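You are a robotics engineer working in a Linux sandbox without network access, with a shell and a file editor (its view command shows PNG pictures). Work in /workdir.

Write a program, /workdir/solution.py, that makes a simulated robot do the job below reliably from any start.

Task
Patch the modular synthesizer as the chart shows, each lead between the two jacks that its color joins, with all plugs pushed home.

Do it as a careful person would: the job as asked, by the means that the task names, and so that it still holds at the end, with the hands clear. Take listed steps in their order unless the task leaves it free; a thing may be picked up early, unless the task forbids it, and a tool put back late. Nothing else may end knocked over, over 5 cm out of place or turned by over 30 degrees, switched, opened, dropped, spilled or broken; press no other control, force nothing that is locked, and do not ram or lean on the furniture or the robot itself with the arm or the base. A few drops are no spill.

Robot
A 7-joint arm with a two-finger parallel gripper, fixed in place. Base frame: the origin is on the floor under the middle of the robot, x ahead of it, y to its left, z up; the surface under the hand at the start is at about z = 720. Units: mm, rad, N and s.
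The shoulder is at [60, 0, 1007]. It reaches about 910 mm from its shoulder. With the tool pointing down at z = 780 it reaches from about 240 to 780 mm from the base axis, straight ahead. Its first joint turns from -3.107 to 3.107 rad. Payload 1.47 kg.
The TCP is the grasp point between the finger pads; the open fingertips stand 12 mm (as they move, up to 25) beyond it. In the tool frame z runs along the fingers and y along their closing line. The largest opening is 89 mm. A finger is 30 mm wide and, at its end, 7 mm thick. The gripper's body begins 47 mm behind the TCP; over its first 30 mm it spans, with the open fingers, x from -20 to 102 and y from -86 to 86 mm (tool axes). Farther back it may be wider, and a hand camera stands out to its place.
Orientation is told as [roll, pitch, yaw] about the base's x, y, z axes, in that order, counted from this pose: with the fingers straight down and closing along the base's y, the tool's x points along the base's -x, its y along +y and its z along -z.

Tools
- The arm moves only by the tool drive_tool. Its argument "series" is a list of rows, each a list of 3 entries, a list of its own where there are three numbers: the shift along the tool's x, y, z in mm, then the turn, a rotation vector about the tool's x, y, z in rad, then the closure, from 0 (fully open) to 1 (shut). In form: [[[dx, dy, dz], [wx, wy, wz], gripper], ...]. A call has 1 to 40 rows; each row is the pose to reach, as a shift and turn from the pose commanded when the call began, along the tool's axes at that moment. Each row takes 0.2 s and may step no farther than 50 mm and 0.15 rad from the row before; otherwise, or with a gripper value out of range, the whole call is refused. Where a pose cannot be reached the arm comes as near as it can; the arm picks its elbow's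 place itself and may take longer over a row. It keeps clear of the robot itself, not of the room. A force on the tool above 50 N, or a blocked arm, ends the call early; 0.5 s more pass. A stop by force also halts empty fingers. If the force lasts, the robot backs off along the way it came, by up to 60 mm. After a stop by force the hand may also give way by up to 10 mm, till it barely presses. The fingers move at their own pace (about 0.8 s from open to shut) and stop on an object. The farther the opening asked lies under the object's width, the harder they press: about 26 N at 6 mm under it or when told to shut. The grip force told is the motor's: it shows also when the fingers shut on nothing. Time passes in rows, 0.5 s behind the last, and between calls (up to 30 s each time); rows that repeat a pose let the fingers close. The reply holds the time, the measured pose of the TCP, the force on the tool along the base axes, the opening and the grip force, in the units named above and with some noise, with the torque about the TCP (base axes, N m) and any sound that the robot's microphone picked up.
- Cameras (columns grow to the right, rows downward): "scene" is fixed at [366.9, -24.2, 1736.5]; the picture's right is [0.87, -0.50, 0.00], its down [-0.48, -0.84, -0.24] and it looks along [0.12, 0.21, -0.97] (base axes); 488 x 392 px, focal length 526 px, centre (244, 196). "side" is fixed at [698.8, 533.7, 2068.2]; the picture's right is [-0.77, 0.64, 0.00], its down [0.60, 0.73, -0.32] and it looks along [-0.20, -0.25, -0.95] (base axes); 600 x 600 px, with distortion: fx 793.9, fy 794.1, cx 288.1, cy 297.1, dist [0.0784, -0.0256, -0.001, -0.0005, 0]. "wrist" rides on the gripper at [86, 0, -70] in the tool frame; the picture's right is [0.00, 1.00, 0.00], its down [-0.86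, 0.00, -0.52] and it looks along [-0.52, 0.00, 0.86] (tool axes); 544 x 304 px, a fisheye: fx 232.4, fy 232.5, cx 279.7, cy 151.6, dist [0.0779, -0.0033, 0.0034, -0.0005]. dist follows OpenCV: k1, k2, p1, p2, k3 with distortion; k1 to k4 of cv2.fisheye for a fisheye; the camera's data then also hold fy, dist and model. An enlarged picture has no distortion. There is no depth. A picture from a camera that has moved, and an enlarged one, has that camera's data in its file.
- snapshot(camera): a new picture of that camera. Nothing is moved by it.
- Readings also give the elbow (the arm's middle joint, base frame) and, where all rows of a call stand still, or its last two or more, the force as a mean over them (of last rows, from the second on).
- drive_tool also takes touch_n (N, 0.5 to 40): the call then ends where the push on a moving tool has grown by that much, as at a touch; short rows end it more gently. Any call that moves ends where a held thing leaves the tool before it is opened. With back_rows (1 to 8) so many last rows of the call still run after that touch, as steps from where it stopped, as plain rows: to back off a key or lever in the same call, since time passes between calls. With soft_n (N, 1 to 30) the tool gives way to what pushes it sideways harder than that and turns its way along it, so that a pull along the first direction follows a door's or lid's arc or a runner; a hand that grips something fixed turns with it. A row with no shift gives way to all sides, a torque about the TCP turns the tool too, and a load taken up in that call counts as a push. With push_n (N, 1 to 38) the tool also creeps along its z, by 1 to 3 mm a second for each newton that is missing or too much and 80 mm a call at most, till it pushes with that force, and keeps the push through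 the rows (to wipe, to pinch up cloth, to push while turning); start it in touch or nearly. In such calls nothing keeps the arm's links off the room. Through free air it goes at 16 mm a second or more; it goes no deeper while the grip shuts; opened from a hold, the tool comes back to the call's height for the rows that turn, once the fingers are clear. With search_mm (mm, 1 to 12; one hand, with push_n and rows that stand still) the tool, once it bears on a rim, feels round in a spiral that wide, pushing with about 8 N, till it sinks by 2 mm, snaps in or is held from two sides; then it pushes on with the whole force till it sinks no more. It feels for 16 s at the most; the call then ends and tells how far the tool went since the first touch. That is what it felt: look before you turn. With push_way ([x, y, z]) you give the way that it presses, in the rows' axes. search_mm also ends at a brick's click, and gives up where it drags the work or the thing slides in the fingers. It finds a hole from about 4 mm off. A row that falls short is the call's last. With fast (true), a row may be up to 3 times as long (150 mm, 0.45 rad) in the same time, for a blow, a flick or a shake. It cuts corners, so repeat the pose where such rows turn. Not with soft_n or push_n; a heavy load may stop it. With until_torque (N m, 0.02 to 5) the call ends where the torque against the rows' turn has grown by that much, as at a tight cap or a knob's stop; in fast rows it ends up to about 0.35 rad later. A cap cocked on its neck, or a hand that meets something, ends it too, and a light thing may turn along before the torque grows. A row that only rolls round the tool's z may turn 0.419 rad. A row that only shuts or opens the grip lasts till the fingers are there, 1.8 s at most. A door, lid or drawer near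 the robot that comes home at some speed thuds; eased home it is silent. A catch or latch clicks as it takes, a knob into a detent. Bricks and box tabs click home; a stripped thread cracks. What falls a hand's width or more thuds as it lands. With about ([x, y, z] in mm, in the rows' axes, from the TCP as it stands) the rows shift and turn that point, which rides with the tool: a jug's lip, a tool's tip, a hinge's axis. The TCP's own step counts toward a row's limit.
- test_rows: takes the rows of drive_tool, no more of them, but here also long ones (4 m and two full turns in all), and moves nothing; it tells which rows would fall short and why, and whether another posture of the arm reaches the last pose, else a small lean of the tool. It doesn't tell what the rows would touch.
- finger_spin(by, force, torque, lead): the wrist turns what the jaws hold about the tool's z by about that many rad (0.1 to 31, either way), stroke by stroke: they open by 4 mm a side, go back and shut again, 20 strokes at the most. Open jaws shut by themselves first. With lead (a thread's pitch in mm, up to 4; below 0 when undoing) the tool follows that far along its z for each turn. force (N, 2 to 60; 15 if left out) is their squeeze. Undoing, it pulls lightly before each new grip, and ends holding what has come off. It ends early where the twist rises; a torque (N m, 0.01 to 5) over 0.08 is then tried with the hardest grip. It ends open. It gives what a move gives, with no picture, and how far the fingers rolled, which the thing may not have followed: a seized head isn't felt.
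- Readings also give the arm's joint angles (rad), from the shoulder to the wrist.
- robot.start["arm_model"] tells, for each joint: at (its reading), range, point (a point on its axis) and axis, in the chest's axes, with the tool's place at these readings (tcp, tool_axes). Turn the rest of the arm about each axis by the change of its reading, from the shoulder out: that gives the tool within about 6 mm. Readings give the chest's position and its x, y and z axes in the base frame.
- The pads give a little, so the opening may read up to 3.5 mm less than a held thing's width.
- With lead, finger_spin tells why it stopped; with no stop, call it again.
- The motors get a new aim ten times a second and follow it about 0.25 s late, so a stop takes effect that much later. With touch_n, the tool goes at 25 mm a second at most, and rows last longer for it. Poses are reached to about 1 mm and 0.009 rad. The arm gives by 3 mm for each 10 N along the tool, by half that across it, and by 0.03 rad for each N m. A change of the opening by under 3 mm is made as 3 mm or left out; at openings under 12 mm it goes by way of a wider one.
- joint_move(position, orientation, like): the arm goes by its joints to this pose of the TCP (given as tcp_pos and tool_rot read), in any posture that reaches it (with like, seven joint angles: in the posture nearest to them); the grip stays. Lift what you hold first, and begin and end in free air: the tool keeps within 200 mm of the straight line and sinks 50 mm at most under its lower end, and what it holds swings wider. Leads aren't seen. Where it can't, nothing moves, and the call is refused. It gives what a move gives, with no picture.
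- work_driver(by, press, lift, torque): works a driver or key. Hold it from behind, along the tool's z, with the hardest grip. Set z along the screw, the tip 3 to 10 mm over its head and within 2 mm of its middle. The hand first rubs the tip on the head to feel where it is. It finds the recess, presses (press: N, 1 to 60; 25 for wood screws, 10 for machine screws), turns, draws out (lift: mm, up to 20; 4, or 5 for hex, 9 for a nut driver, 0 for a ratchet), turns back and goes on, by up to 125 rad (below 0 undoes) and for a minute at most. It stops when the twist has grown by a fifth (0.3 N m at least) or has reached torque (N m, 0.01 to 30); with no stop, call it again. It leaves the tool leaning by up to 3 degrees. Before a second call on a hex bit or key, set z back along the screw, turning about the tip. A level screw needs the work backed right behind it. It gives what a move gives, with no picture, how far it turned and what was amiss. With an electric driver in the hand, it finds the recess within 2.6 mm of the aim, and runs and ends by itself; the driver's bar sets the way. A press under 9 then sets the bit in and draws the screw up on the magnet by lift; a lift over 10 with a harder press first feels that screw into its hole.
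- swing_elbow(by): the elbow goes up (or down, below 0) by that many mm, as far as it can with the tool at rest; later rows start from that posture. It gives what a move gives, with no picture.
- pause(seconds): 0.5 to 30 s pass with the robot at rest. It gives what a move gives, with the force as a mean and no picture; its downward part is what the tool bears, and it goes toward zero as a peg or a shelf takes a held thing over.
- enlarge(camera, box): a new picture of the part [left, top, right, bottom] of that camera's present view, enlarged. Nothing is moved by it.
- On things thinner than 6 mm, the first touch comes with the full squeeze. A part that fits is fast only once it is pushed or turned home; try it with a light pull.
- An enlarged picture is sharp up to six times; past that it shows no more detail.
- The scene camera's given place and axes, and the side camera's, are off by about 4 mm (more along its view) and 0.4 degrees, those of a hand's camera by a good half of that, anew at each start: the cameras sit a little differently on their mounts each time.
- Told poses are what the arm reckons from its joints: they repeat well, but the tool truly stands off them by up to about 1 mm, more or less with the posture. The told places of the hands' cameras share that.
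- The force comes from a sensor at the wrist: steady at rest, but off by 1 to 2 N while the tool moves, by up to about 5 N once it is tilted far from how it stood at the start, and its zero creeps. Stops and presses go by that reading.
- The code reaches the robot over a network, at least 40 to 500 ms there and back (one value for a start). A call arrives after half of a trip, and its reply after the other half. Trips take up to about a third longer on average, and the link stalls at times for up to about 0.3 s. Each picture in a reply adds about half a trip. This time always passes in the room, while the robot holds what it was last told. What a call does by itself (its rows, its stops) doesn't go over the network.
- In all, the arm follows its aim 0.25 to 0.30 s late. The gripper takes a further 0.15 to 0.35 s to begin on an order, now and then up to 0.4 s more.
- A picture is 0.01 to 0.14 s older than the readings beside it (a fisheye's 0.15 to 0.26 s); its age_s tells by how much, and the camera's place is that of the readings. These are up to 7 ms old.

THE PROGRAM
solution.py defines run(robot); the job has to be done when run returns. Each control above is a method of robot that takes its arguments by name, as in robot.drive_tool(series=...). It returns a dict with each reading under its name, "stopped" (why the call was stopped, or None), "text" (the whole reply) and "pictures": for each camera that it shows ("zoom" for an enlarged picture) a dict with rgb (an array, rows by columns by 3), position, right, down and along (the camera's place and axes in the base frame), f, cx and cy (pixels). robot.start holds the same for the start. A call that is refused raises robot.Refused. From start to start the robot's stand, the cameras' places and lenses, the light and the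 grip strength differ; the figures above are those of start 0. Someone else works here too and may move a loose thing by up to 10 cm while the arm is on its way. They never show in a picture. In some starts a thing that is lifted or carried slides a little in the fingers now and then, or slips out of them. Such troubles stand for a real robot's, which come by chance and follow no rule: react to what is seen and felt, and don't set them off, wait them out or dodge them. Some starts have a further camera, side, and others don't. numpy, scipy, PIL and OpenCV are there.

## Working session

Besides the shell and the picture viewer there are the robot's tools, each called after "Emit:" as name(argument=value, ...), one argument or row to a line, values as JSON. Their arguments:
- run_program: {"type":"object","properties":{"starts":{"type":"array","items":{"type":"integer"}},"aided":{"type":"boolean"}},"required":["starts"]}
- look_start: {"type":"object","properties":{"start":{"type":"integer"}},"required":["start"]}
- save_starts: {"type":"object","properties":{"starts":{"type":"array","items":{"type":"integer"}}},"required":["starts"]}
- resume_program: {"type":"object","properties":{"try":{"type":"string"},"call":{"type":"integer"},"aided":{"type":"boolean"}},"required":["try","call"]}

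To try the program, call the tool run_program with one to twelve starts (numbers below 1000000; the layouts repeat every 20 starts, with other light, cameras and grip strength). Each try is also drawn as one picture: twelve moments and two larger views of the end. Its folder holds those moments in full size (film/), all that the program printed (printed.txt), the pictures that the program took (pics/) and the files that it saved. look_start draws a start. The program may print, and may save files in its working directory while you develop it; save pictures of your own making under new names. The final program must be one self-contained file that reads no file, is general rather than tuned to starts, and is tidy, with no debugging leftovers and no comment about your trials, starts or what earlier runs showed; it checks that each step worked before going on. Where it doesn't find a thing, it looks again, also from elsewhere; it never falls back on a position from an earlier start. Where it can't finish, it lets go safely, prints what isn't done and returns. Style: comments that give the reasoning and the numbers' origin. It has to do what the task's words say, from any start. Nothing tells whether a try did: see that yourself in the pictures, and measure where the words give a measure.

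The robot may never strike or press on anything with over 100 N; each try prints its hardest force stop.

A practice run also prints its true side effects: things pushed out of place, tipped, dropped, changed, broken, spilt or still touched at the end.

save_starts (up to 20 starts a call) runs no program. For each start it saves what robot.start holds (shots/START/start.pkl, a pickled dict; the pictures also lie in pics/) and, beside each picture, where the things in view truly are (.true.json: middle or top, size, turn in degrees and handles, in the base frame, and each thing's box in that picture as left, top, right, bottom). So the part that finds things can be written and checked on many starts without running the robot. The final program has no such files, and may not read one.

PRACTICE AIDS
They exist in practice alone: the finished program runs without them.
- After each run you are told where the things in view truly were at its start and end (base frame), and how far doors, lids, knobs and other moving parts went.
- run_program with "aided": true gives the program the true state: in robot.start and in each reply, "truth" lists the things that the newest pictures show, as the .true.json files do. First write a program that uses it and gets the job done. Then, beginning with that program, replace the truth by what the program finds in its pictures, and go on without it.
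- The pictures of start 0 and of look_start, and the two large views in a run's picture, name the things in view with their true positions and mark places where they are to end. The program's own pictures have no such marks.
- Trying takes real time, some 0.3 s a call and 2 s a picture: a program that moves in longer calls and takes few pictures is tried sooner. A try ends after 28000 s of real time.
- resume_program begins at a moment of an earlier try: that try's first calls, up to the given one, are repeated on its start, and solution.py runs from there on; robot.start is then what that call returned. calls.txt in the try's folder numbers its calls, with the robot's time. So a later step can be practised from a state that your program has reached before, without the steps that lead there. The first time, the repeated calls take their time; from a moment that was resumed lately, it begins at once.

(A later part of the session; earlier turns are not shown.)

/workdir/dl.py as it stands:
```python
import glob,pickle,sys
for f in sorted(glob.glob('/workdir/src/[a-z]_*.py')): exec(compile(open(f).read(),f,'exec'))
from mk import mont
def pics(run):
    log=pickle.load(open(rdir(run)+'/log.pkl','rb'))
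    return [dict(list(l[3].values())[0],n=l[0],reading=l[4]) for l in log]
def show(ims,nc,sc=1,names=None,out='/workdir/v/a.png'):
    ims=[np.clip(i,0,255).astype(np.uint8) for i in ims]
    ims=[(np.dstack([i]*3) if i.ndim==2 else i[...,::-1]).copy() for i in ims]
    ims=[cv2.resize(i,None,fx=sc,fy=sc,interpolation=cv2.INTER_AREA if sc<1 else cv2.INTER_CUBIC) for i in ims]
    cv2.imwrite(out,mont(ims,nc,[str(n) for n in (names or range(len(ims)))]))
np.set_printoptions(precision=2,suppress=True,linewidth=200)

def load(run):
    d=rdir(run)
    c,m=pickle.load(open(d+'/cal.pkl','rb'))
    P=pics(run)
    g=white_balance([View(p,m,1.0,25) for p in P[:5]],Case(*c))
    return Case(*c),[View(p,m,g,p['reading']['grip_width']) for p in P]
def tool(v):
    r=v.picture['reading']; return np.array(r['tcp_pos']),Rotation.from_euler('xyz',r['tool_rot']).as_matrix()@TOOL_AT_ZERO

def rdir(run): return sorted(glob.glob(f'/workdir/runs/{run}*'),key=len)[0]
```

View /workdir/v/a.png

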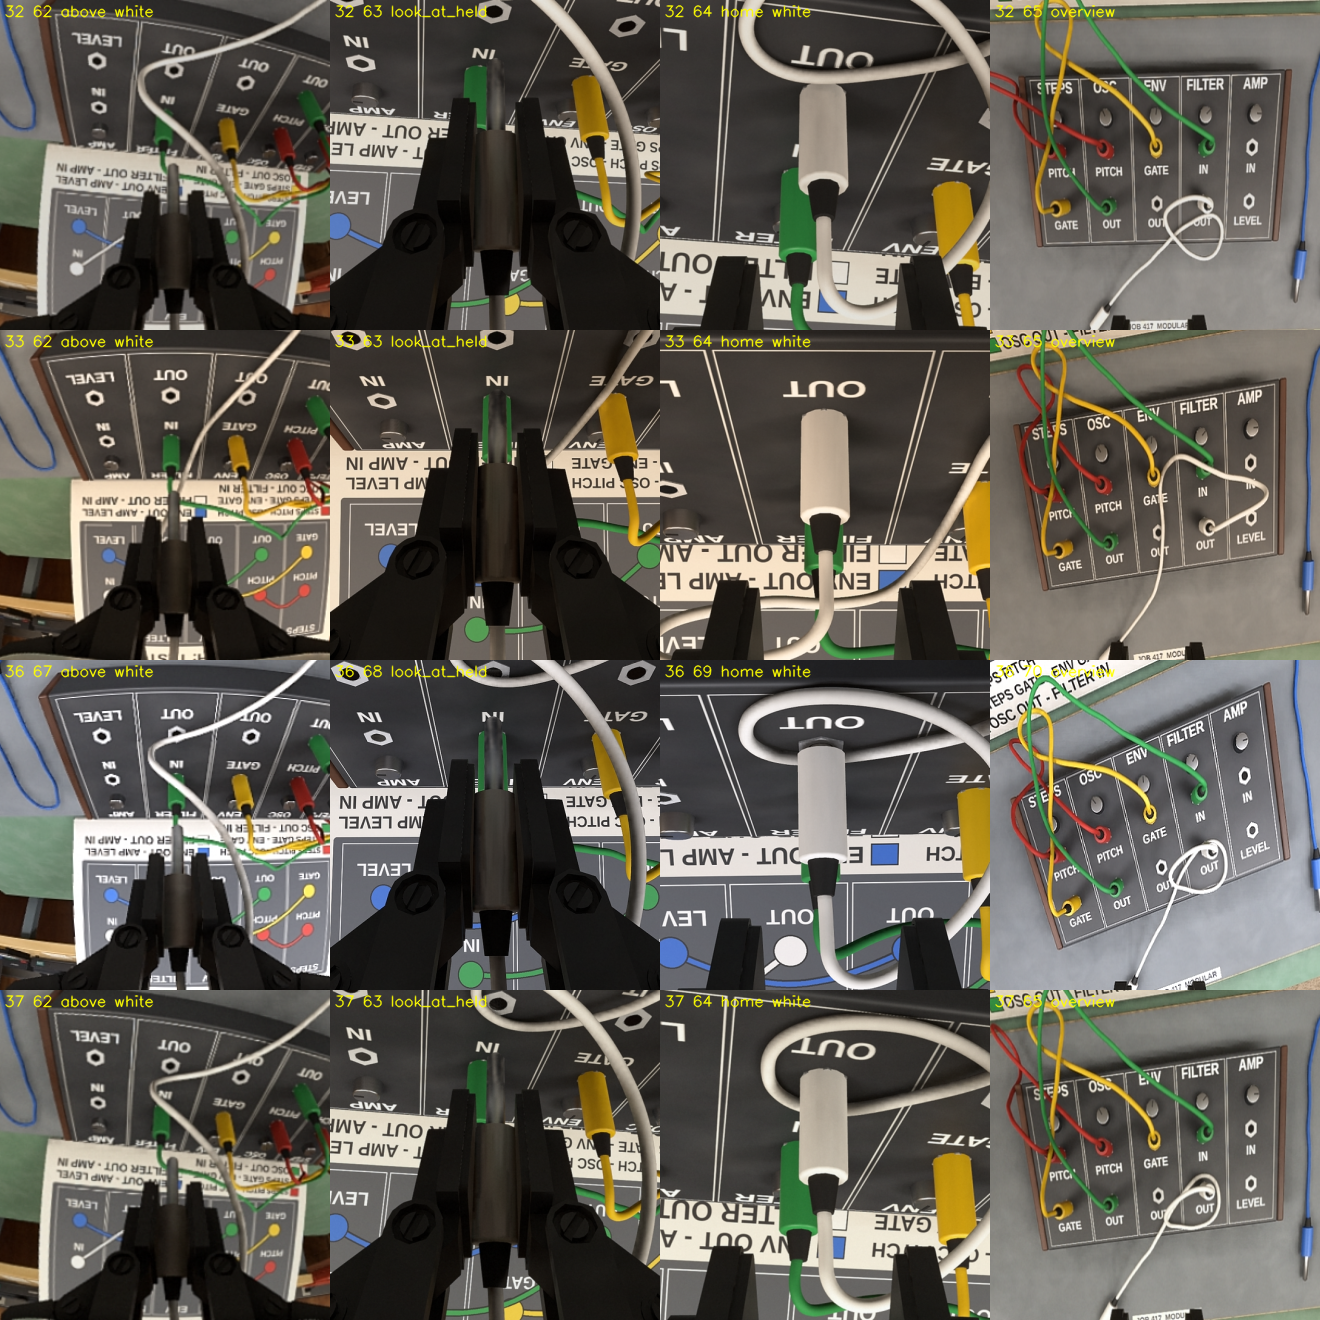

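```bash
cd /workdir; ls; wc -l src/*; cat b.sh; cat fin.py; cat t11.py
```

```text
__pycache__
b.sh
dl.py
ds27.pkl
e1.py
e2.py
fin.py
final.py
hd.py
held.pkl
hx.py
kin.py
last.sh
lib0.py
m1.py
m2.py
m3.py
mk.py
mont.py
o.sh
o2.sh
ov.py
pics
pr.sh
pv.py
pv2.py
queue.txt
reach.py
runs
shots
solution.py
src
src_020
src_024
src_025
src_026
src_027
src_028
src_049
src_planner
start0
t1.py
t10.py
t11.py
t11v.py
t12.py
t2.py
t3.py
t4.py
t5.py
t6.py
t7.py
t8.py
t9.py
tr.py
v
  200 src/a_base.py
  180 src/b_hand.py
  138 src/c_case.py
  297 src/d_see.py
   62 src/dev.py
   79 src/e_plan.py
  561 src/f_job.py
 1517 total
#!/bin/bash
# b.sh: dev build
cd /workdir; cat src/[a-z]_*.py src/dev.py hx.py e1.py > solution.py; python3 -m py_compile solution.py
# builds the final program from src/
import glob,re
s=''.join(open(f).read() for f in sorted(glob.glob('/workdir/src/[a-z]_*.py')))
s=''.join(l for l in s.splitlines(True) if not re.match(r'\s*(dbg\(|self\.dev\(|self\.robot\.label|robot\.job = )',l))
open('/workdir/final.py','w').write(s.rstrip()+'\n')
compile(s,'final','exec')
print(len(s.splitlines()),'lines; long:',[i+1 for i,l in enumerate(s.splitlines()) if len(l)>120])
exec(open('/workdir/dl.py').read())
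dbg=lambda *a:None
PATCH={'red':[(0,1),(1,1)],'yellow':[(0,0),(2,1)],'green':[(1,0),(3,1)],'blue':[(2,0),(4,0)],'white':[(3,0),(4,1)]}
L={'red':[(-308,-109,-90),(-353,-109,-90)],'green':[(-212,-109,-90),(-257,-109,-90)],'yellow':[(308,-109,-90),(353,-109,-90)],'blue':[(212,-109,-90),(257,-109,-90)],'white':[(-94,-114,180),(-94,-159,180)]}
L2={'red':[(-330,-100,-125)],'green':[(-248,-123,-141),(-250,-115,-110)],'yellow':[(270,-60,-40),(300,-90,-60)],'blue':[(250,-115,-50)],'white':[(-85,-160,180),(-80,-165,210),(-80,-150,150)]}
class H:
    def can_reach(s,*a): return True
    pose=Pose(np.array([400,0,1000.]),0,0)
for o in [(488,276),(417,417),(523,452),(453,311),(559,276),(523,382)]:
    j=Job.__new__(Job); j.case=Case(np.array([*o,780.]),-45*DEG); j.filled={}; j.patch=PATCH; j.hand=H()
    out=[]
    for c in j.order():
        mk=lambda l:[Plug(j.on_mat(x,y),level(j.case.yaw+a*DEG)) for x,y,a in l]
        pl=mk(L[c]); j.find=lambda c:pl
        plug,key=j.choose(c); mate=[k for k in PATCH[c] if k!=key][0]; res=[]
        for n,(plugs,k) in enumerate((([plug],key),(mk(L2[c]),mate))):
            anchor,fall=(pl[1].along(-80.),None) if n==0 else (j.case.jack(key),j.fall_side(mate,key))
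            for p in plugs:
                here=grasp_of(p)
                st=min((swing_pose(j.case,e,-55.) for e in (-1,1)),key=lambda q:np.linalg.norm(q.p-here.p)+100*abs(cord_bend([here,q],anchor)))
                def wish(pose):
                    a=wrap(pose.yaw+np.pi-bearing(j.case.axes[:,1] if fall is None else fall))
                    return abs(a)+3*max(abs(cord_bend([here,st,pose],anchor))-150*DEG,0)
                y=j.insertion_yaw(swung_plug(SWUNG_ANGLE),k,wish)
                q=Pose.putting(swung_plug(SWUNG_ANGLE).tip,j.case.jack(k)-20*UP,y,SWUNG_ANGLE)
                res.append(f"{round((heading(q)-j.case.yaw)/DEG)}({round(cord_bend([here,st,q],anchor)/DEG)})")
            j.filled[k]=c
        out.append(f"{c[0]}{key[0]}{key[1]} "+' '.join(res))
    print(o,' | '.join(out))
```

```bash
cd /workdir; cat src/a_base.py src/b_hand.py src/c_case.py
```

```text
"""Patch a modular synthesizer as its chart shows."""
import itertools
from collections import namedtuple

import cv2
import numpy as np
from scipy.ndimage import gaussian_filter1d, map_coordinates, maximum_filter1d
from scipy.optimize import least_squares, minimize
from scipy.spatial.transform import Rotation

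# Lengths are in mm, angles in rad, forces in N.
DEG = np.pi / 180
UP = np.array([0.0, 0.0, 1.0])

# The robot, from its description.
TABLE_Z = 720.0
SHOULDER = np.array([60.0, 0.0, 1007.0])
WRIST_BEHIND = 250.0                 # from the TCP to the wrist joints
WRIST_REACH = 670.0                  # from the shoulder, with the elbow still a little bent
TOOL_AT_ZERO = np.diag([-1.0, 1.0, -1.0])
MAX_OPENING = 89.0
FINGERTIP = 25.0                     # beyond the TCP when the jaws are nearly shut
FINGER_HALF_WIDTH = 15.0
CAMERA_IN_TOOL = np.array([86.0, 0.0, -70.0])

# The synthesizer and its board, as measured. Case axes: x along the rows, y to the back.
PANEL_HEIGHT = 60.0                  # over the table
MAT_DEPTH = 50.0                     # the mat lies this far under the panel
CASE_HALF = np.array([158.0, 75.0])
JACKS = {(col, row): np.array([58.0 * (col - 2), (-36.0, 12.0)[row], 0.0])
         for col in range(5) for row in range(2)}
NUT_RADIUS = 7.0                     # mean radius of the white hexagon round a jack
HOLE_RADIUS = 3.6

# A plug: steel pin, coloured barrel, black boot, then the cord.
PIN_LENGTH, PIN_RADIUS = 30.0, 3.2
BARREL_LENGTH, BARREL_RADIUS = 32.0, 7.0
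BOOT_LENGTH, BOOT_RADIUS = 10.0, 4.5
CORD_LENGTH = 395.0


class Trouble(Exception):
    """A step did not work; the text says which."""


class Stopped(Trouble):
    """A move through free air ended early."""


# ---------------------------------------------------------------- geometry

def unit(v):
    v = np.asarray(v, float)
    return v / np.linalg.norm(v, axis=-1, keepdims=True)


def wrap(angle):
    return (angle + np.pi) % (2 * np.pi) - np.pi


def level(yaw):
    """The horizontal unit vector with this bearing."""
    return np.array([np.cos(yaw), np.sin(yaw), 0.0])


def bearing(v):
    return np.arctan2(v[1], v[0])


def turn(vector):
    return Rotation.from_rotvec(vector).as_matrix()


class Pose(namedtuple('Pose', 'p yaw lean')):
    """A tool pose whose jaws close along a horizontal line, as all of this job's do.

    yaw is the bearing of the camera's side of the hand; lean tips the wrist to that side.
    """

    @property
    def axes(self):
        side = level(self.yaw)
        x = np.cos(self.lean) * side - np.sin(self.lean) * UP
        z = -np.sin(self.lean) * side - np.cos(self.lean) * UP
        return np.column_stack([x, np.cross(z, x), z])

    @classmethod
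    def putting(cls, tool_point, place, yaw, lean):
        """The pose that puts a point of the tool at a place."""
        return cls(place - cls(None, yaw, lean).axes @ tool_point, yaw, lean)

    def moved(self, shift):
        return self._replace(p=self.p + shift)

    def at_height(self, z):
        return self._replace(p=np.array([self.p[0], self.p[1], z]))


class Case(namedtuple('Case', 'origin yaw')):
    """The middle of the panel and the bearing of its rows."""

    @property
    def axes(self):
        return turn(self.yaw * UP)

    def to_base(self, local):
        return self.origin + np.asarray(local, float) @ self.axes.T

    def to_local(self, points):
        return (points - self.origin) @ self.axes

    def jack(self, key):
        return self.to_base(JACKS[key])


# ---------------------------------------------------------------- cameras

class View:
    """A picture with its camera.

    For the hand's camera, mount corrects the told pose (shift, then turn, in the camera's
    axes), gains undo its colour cast, and opening is that of the jaws, which stand in its picture.
    """

    def __init__(self, picture, mount=np.zeros(6), gains=1.0, opening=None):
        self.picture, self.opening = picture, opening
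        self.rgb = np.minimum(np.asarray(picture['rgb']) * gains, 255).astype(np.float32)
        told = np.column_stack([picture['right'], picture['down'], picture['along']])
        told = Rotation.from_matrix(told).as_matrix()
        self.position = np.asarray(picture['position'], float) + told @ mount[:3]
        self.axes = told @ turn(mount[3:])
        self.focal = np.array([picture['f'], picture.get('fy', picture['f'])])
        self.centre = np.array([picture['cx'], picture['cy']])

    def corrected(self, mount, gains=1.0):
        return View(self.picture, mount, gains, self.opening)

    def pixels(self, points):
        q = (points - self.position) @ self.axes
        xy = q[..., :2] / np.maximum(q[..., 2:], 1e-3)
        r2 = np.sum(xy ** 2, axis=-1, keepdims=True) + 1e-12
        k = self.picture.get('dist')
        if self.picture.get('model') == 'fisheye':
            angle = np.arctan(np.sqrt(r2))
            xy = xy * angle * np.polyval([*k[3::-1], 1.0], angle ** 2) / np.sqrt(r2)
        elif k is not None:          # the tangential terms stay under a pixel
            xy = xy * np.polyval([k[1], k[0], 1.0], np.minimum(r2, 1.0))
        return xy * self.focal + self.centre

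    def rays(self, pixels):
        """Directions of pixels of an enlarged picture, which has no distortion."""
        xy = (np.asarray(pixels, float) - self.centre) / self.focal
        return unit(xy @ self.axes[:, :2].T + self.axes[:, 2])

    def sees(self, points):
        """Which points lie in the picture and, for the hand's camera, clear of the fingers."""
        q = (points - self.position) @ self.axes
        uv = self.pixels(points)
        seen = (q[..., 2] > 1) & np.all((uv >= 0) & (uv <= np.array(self.rgb.shape[1::-1]) - 1), -1)
        if self.opening is not None:
            # The fingers begin 5 degrees under the camera's axis and reach to 140 mm from it.
            across, down = q[..., 0] / np.linalg.norm(q, axis=-1), np.arctan2(q[..., 1], q[..., 2])
            seen &= (down < 3 * DEG) | ((np.abs(across) < self.opening / 2 / 140) & (down < 30 * DEG))
        return seen

    def sees_round(self, point, radius):
        return self.sees(point + radius * np.array([level(a) for a in np.arange(8) * 45 * DEG])).all()

    def sample(self, points):
        """The colours at a 2-D array of points."""
        uv = self.pixels(points).astype(np.float32)
        return cv2.remap(self.rgb, uv[..., 0], uv[..., 1], cv2.INTER_LINEAR, borderMode=cv2.BORDER_REPLICATE)


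class Sheet:
    """A grid of points on a plane, for looking at that plane to scale. Rows run along ey."""

    def __init__(self, centre, ex, ey, half, cell):
        self.centre, self.ex, self.ey, self.cell = centre, ex, ey, cell
        self.middle = np.round(np.asarray(half) / cell).astype(int)
        rows, cols = np.mgrid[:2 * self.middle[1] + 1, :2 * self.middle[0] + 1]
        self.points = self.place(np.dstack([cols, rows]))

    def place(self, cells):
        offset = (np.asarray(cells, float) - self.middle) * self.cell
        return self.centre + offset[..., :1] * self.ex + offset[..., 1:] * self.ey

    def cells(self, points):
        offset = points - self.centre
        return np.stack([offset @ self.ex, offset @ self.ey], -1) / self.cell + self.middle

    def disc(self, diameter):
        size = 2 * int(diameter / self.cell / 2) + 1
        return cv2.getStructuringElement(cv2.MORPH_ELLIPSE, (size, size))


def level_sheet(centre, yaw, half, cell):
    return Sheet(centre, level(yaw), level(yaw + 90 * DEG), half, cell)


# ---------------------------------------------------------------- the hand

def viewing_pose(point, distance, yaw, lean):
    """The pose that has a point in the middle of the picture's half that the fingers leave free."""
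    aim = np.array([-np.sin(15 * DEG), 0.0, np.cos(15 * DEG)])
    return Pose.putting(CAMERA_IN_TOOL + distance * aim, point, yaw, lean)


def to_wrist(pose):
    """From the shoulder to the wrist joints."""
    return pose.p - WRIST_BEHIND * pose.axes[:, 2] - SHOULDER


def wrist_bearing(pose):
    """The bearing of the arm's plane."""
    return bearing(to_wrist(pose))


def winding(pose):
    """About how far the last joint is turned from the middle of its range."""
    return wrap(pose.yaw - wrist_bearing(pose))


def heading(pose):
    """The pose's yaw as the last joint gets there: it cannot take the camera across the robot's side."""
    return wrist_bearing(pose) + winding(pose)


def reaching_axes(pose):
    """The pose's axes, tipped towards the robot by as much as it takes to reach it."""
    hinge = level(bearing(pose.p - SHOULDER) - 90 * DEG)
    for tip in np.arange(0, 45) * DEG:
        axes = turn(tip * hinge) @ pose.axes
        if np.linalg.norm(pose.p - WRIST_BEHIND * axes[:, 2] - SHOULDER) < WRIST_REACH:
            break
    return axes


class Hand:
    """Moves the tool and takes pictures with its camera."""

    def __init__(self, robot):
        self.robot = robot
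        self.heard = ''
        self.note(robot.start)
        self.closure = float(np.clip(1 - self.width / MAX_OPENING, 0, 1))
        self.mount, self.gains = np.zeros(6), 1.0
        self.lens = robot.start['pictures']['wrist']
        told = View(self.lens)
        self.camera_place = (told.position - self.p) @ self.axes
        self.camera_axes = self.axes.T @ told.axes

    def note(self, reading):
        self.reading = reading
        self.p = np.array(reading['tcp_pos'], float)
        self.axes = Rotation.from_euler('xyz', reading['tool_rot']).as_matrix() @ TOOL_AT_ZERO
        self.force = np.array(reading.get('mean force', reading['wrist_force']), float)
        self.width = reading['grip_width']
        self.heard += str(reading.get('heard') or '')
        return reading.get('stopped')

    @property
    def pose(self):
        yaw = bearing(self.axes[:, 1]) + 90 * DEG
        return Pose(self.p, yaw, np.arctan2(-self.axes[:, 2] @ level(yaw), -self.axes[2, 2]))

    @property
    def holds_barrel(self):
        return self.closure == 1 and abs(self.width - 2 * BARREL_RADIUS) < 1.5

    def path(self, stops, step, swing):
        """Poses from here through the stops, at most step and swing apart. Large turns go round the far side."""
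        last = self.pose
        wound = -self.reading['joint angles'][6]
        wound += wrap(last.yaw - wrist_bearing(last) - wound)
        poses = []
        for stop in stops:
            by = wrap(stop.yaw - last.yaw)
            plane_by = wrap(wrist_bearing(stop) - wrist_bearing(last))
            if abs(by) > 25 * DEG:
                by = winding(stop) - wound + plane_by
            wound += by - plane_by
            count = max(np.linalg.norm(stop.p - last.p) / step, np.hypot(by, stop.lean - last.lean) / swing, 1)
            count = int(np.ceil(count))
            poses += [Pose(last.p + (stop.p - last.p) * f, last.yaw + by * f, last.lean + (stop.lean - last.lean) * f)
                      for f in np.arange(1, count + 1) / count]
            last = poses[-1]
        return poses

    def offsets(self, poses):
        """The shifts and turns from here to the poses, six numbers each, beginning with here."""
        offsets = [np.zeros(6)]
        for pose in poses:
            vector = Rotation.from_matrix(self.axes.T @ reaching_axes(pose)).as_rotvec()
            if np.linalg.norm(vector - offsets[-1][3:]) > np.pi:         # carry on past half a turn
                vector -= 2 * np.pi * unit(vector)
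            offsets.append(np.r_[(pose.p - self.p) @ self.axes, vector])
        return offsets

    def series(self, offsets):
        return [[offset[:3].tolist(), offset[3:].tolist(), self.closure] for offset in offsets]

    def can_reach(self, *stops):
        try:
            reply = self.robot.test_rows(series=self.series(self.offsets(self.path(stops, 200, 0.6))[1:]))
        except self.robot.Refused:
            return False
        return not reply.get('would fall short')

    def drive(self, poses, **options):
        """Goes through as many of the poses as one call takes. Tells how many, and why it was stopped."""
        rows, count = [], 0
        for before, offset in itertools.pairwise(self.offsets(poses[:39])):
            by = offset - before
            parts = int(max(np.linalg.norm(by[:3]) / 48, np.linalg.norm(by[3:]) / 0.145)) + 1
            # Well under half a turn a call, so that the rows' rotation vectors step evenly.
            if rows and (len(rows) + parts > 39 or np.linalg.norm(offset[3:]) > 2.3):
                break
            rows += [before + by * part / parts for part in range(1, parts + 1)]
            count += 1
        return count, self.note(self.robot.drive_tool(series=self.series(rows + rows[-1:]), **options))

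    def move(self, *stops, step=40, insist=False, **options):
        """Goes through the stops in free air and comes to rest.

        With insist it goes on after a stop by force, unless it is stopped again at once: the
        sensor's zero shifts by up to 5 N as the hand tilts.
        """
        poses, width, stalled = self.path(stops, step, 0.125), self.width, np.inf
        while poses:
            count, stopped = self.drive(poses, **options)
            if stopped:
                if not insist or abs(self.width - width) > 2 or np.linalg.norm(self.p - stalled) < 20:
                    raise Stopped(f"a move was {stopped.split(';')[0]}")
                stalled = self.p
                count = np.argmin([np.linalg.norm(offset * [1, 1, 1, 100, 100, 100])
                                   for offset in self.offsets(poses[:count])[1:]])
            elif np.linalg.norm(self.p - poses[count - 1].p) > 12:
                raise Trouble('the arm fell short of its aim')
            poses = poses[count:]

    def settle(self, pose, within):
        """Repeats a short move until it is there: the joints stick by up to a millimetre."""
        for _ in range(3):
            if np.linalg.norm(self.p - pose.p) < within:
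                return
            self.move(pose)

    def shift(self, by, step=20, rest=1, **options):
        """A straight move from the commanded pose, which may press on something. Tells a stop."""
        count = int(np.clip(np.ceil(np.linalg.norm(by) / step), 1, 40 - rest))
        shares = [*(np.arange(1, count + 1) / count)] + [1.0] * rest
        rows = np.outer(shares, np.r_[by @ self.axes, 0, 0, 0])
        return self.note(self.robot.drive_tool(series=self.series(rows), **options))

    def press(self, force, seconds, **options):
        """Presses straight down and gives way sideways: a side load binds a pin in its jack."""
        return self.shift(np.zeros(3), rest=round(seconds / 0.2), push_n=force, soft_n=1,
                          push_way=(-UP @ self.axes).tolist(), **options)

    def grip(self, opening):
        self.closure = 1 - opening / MAX_OPENING
        self.shift(np.zeros(3), rest=2)

    def snapshot(self):
        return View(self.robot.snapshot(camera='wrist')['pictures']['wrist'], self.mount, self.gains, self.width)

    def zoom(self, point, radius):
        """An enlarged picture of what lies within radius of a point."""
        right, down, along = (self.axes @ self.camera_axes).T
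        now = View({**self.lens, 'position': self.p + self.axes @ self.camera_place,
                    'right': right, 'down': down, 'along': along}, self.mount)
        size = np.array(now.rgb.shape[1::-1])
        half = np.clip(now.focal[0] * np.arctan2(radius, np.linalg.norm(point - now.position)), 30, size[1] / 2)
        middle = np.clip(now.pixels(point), half, size - half)
        box = [int(v) for v in np.r_[middle - half, middle + half]]
        picture = self.robot.enlarge(camera='wrist', box=box)['pictures']['zoom']
        return View(picture, self.mount, self.gains, self.width)


# ---------------------------------------------------------------- finding the case

def ring_response(view, sheet):
    """How much each cell looks like the middle of a jack: a white ring on a dark ground."""
    reach = int(10.5 / sheet.cell)
    radius = sheet.cell * np.hypot(*np.mgrid[-reach:reach + 1, -reach:reach + 1])
    ring = np.clip(0.5 + np.minimum(radius - HOLE_RADIUS, NUT_RADIUS - radius) / sheet.cell, 0, 1)
    grey = view.sample(sheet.points).mean(2)
    ring = ring.astype(np.float32)
    fit = cv2.matchTemplate(grey, ring, cv2.TM_CCOEFF_NORMED)
    contrast = cv2.matchTemplate(grey, ring, cv2.TM_CCOEFF) / (ring.var() * ring.size)
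    # A nut is over 100 grey levels brighter than the panel; faint rings are grain or carpet.
    response = np.pad(fit * np.clip(contrast / 40, 0, 1), reach)
    return response * view.sees(sheet.points)


def find_case(views, panel_z):
    """The case's rough place from distant views: where most rings fit the pattern of the jacks."""
    sheet = level_sheet(np.array([350.0, 0.0, panel_z]), 0.0, (600, 900), 1.5)
    pattern = np.array(list(JACKS.values()))
    best, best_score = None, 3.0     # six rings that fit half-way, at least
    for view in views:
        response = ring_response(view, sheet)
        nearby = cv2.dilate(response, sheet.disc(7))
        rows, cols = np.nonzero((response == cv2.dilate(response, sheet.disc(20))) & (response > 0.35))
        strongest = np.argsort(-response[rows, cols])[:50]
        rings = sheet.points[rows[strongest], cols[strongest]]
        for a, b in itertools.permutations(rings, 2):
            apart = np.linalg.norm(b - a) / 58.0
            # The panel faces the robot, so its back is the far side.
            if round(apart) not in (2, 3, 4) or abs(apart - round(apart)) > 0.08 or np.cross(b - a, a)[2] < 0:
                continue
            axes = turn(bearing(b - a) * UP)
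            origins = (a + b) / 2 - (pattern + [29.0 * round(apart), 0, 0]) @ axes.T
            cells = np.round(sheet.cells(origins[:, None] + pattern @ axes.T)).astype(int)
            cells = np.clip(cells, 0, 2 * sheet.middle)
            scores = nearby[cells[..., 1], cells[..., 0]].sum(1)
            if scores.max() > best_score:
                best, best_score = Case(origins[scores.argmax()], bearing(b - a)), scores.max()
    return best


def find_nut(view, near, slack):
    """The middle of the bare, whole nut within slack of a point on the panel, or None."""
    sheet = level_sheet(near, 0.0, (slack + 11, slack + 11), 0.2)
    if not view.sees_round(near, 9):
        return None
    grey = cv2.GaussianBlur(view.sample(sheet.points).mean(2), (0, 0), 1.0)
    dark, bright = np.percentile(grey, [30, 97])
    for share in (0.5, 0.35, 0.65):  # a shadow may lie over the nut or over the print beside it
        mask = (grey > dark + share * (bright - dark)).astype(np.uint8)
        for outline in cv2.findContours(mask, cv2.RETR_LIST, cv2.CHAIN_APPROX_NONE)[0]:
            moments = cv2.moments(outline)
            if moments['m00'] < 100:
                continue
            middle = np.array([moments['m10'], moments['m01']]) / moments['m00']
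            radii = np.linalg.norm(outline[:, 0] - middle, axis=1) * sheet.cell
            place = sheet.place(middle)
            if (NUT_RADIUS - 1.3 < radii.min() and radii.max() < NUT_RADIUS + 1.6
                    and np.linalg.norm(place - near) < slack and not mask[int(middle[1]), int(middle[0])]):
                return place
    return None


def sight_jacks(view, case, slack):
    """{jack: pixel} for the free jacks that a view shows."""
    places = {key: find_nut(view, case.jack(key), slack) for key in JACKS}
    return {key: view.pixels(place) for key, place in places.items() if place is not None}


def calibrate(sightings, case):
    """The case's pose and the hand camera's mounting error that explain all sightings at once."""
    def errors(v):
        guess, out = Case(v[:3], v[3]), []
        for view, seen in sightings:
            view = view.corrected(v[4:])
            for key, pixel in seen.items():
                scale = np.linalg.norm(guess.jack(key) - view.position) / view.focal
                out.extend((view.pixels(guess.jack(key)) - pixel) * scale)
        # In mm on the panel; the mount is known to about 2.5 mm and 0.25 degrees.
        return np.r_[out, 0.3 * v[4:7] / 2.5, 0.3 * v[7:] / (0.25 * DEG)]

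    fit = least_squares(errors, np.r_[case.origin, case.yaw, np.zeros(6)], loss='soft_l1', f_scale=0.5,
                        x_scale=[1, 1, 1, 0.01, 1, 1, 1, 0.01, 0.01, 0.01])
    return Case(fit.x[:3], fit.x[3]), fit.x[4:], np.sqrt(np.mean(fit.fun[:-6] ** 2))


def white_balance(views, case):
    """The gains of red, green and blue that make the panel a neutral grey."""
    points = level_sheet(case.origin, case.yaw, CASE_HALF - 15, 2.0).points
    grey = np.median(np.vstack([view.sample(points)[view.sees(points)] for view in views]), axis=0)
    return grey.max() / grey


def print_on(view, sheet):
    """How much brighter than its surroundings each cell of a sheet is: the panel's white print."""
    pale = np.log(view.sample(sheet.points).min(2) + 15)
    return np.minimum(cv2.morphologyEx(pale, cv2.MORPH_TOPHAT, sheet.disc(5)), 0.8)


class PanelMap:
    """The print of the bare panel. It finds the case again when plugs and cords cover the jacks."""

    def __init__(self, views, case):
        sheet = level_sheet(case.origin, case.yaw, CASE_HALF - [10, 3], 0.5)
        layers = np.ma.array([print_on(view, sheet) for view in views],
                             mask=[~view.sees(sheet.points) for view in views])
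        self.image = np.ma.median(layers, axis=0).filled(0).astype(np.float32)
        self.points = case.to_local(sheet.points[self.image > 0.4])

    def locate(self, view, case, reach, turns):
        """The case within reach and one of the turns of a pose, or None where too little fits."""
        coarse = cv2.resize(self.image, None, fx=1 / 3, fy=1 / 3, interpolation=cv2.INTER_AREA)
        found = []
        for by in turns:
            sheet = level_sheet(case.origin, case.yaw + by, CASE_HALF + reach, 1.5)
            fit = cv2.matchTemplate(print_on(view, sheet) * view.sees(sheet.points), coarse, cv2.TM_CCOEFF)
            _, score, _, corner = cv2.minMaxLoc(fit)
            found.append((score, by, sheet.place(corner + (np.array(coarse.shape[::-1]) - 1) / 2)))
        _, by, origin = max(found, key=lambda entry: entry[0])
        sheet = level_sheet(origin, case.yaw + by, CASE_HALF, 0.5)
        points = self.points[view.sees(Case(origin, case.yaw + by).to_base(self.points))]
        if len(points) < 0.2 * len(self.points):
            return None
        image = cv2.GaussianBlur(print_on(view, sheet), (0, 0), 1.5)

        def moved(v):
            return Case(origin + [v[0], v[1], 0.0], case.yaw + by + v[2] / 100)

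        def brightness(v):
            return map_coordinates(image, sheet.cells(moved(v).to_base(points)).T[::-1], order=1).mean()

        best = minimize(lambda v: -brightness(v), np.zeros(3), method='Nelder-Mead',
                        options={'initial_simplex': np.vstack([np.zeros(3), np.eye(3)]), 'xatol': 0.03}).x
        # A true fit is about twice as bright as one that is a letter's width off.
        return moved(best) if brightness(best) > 1.55 * brightness(best + [5, 5, 0]) else None
```

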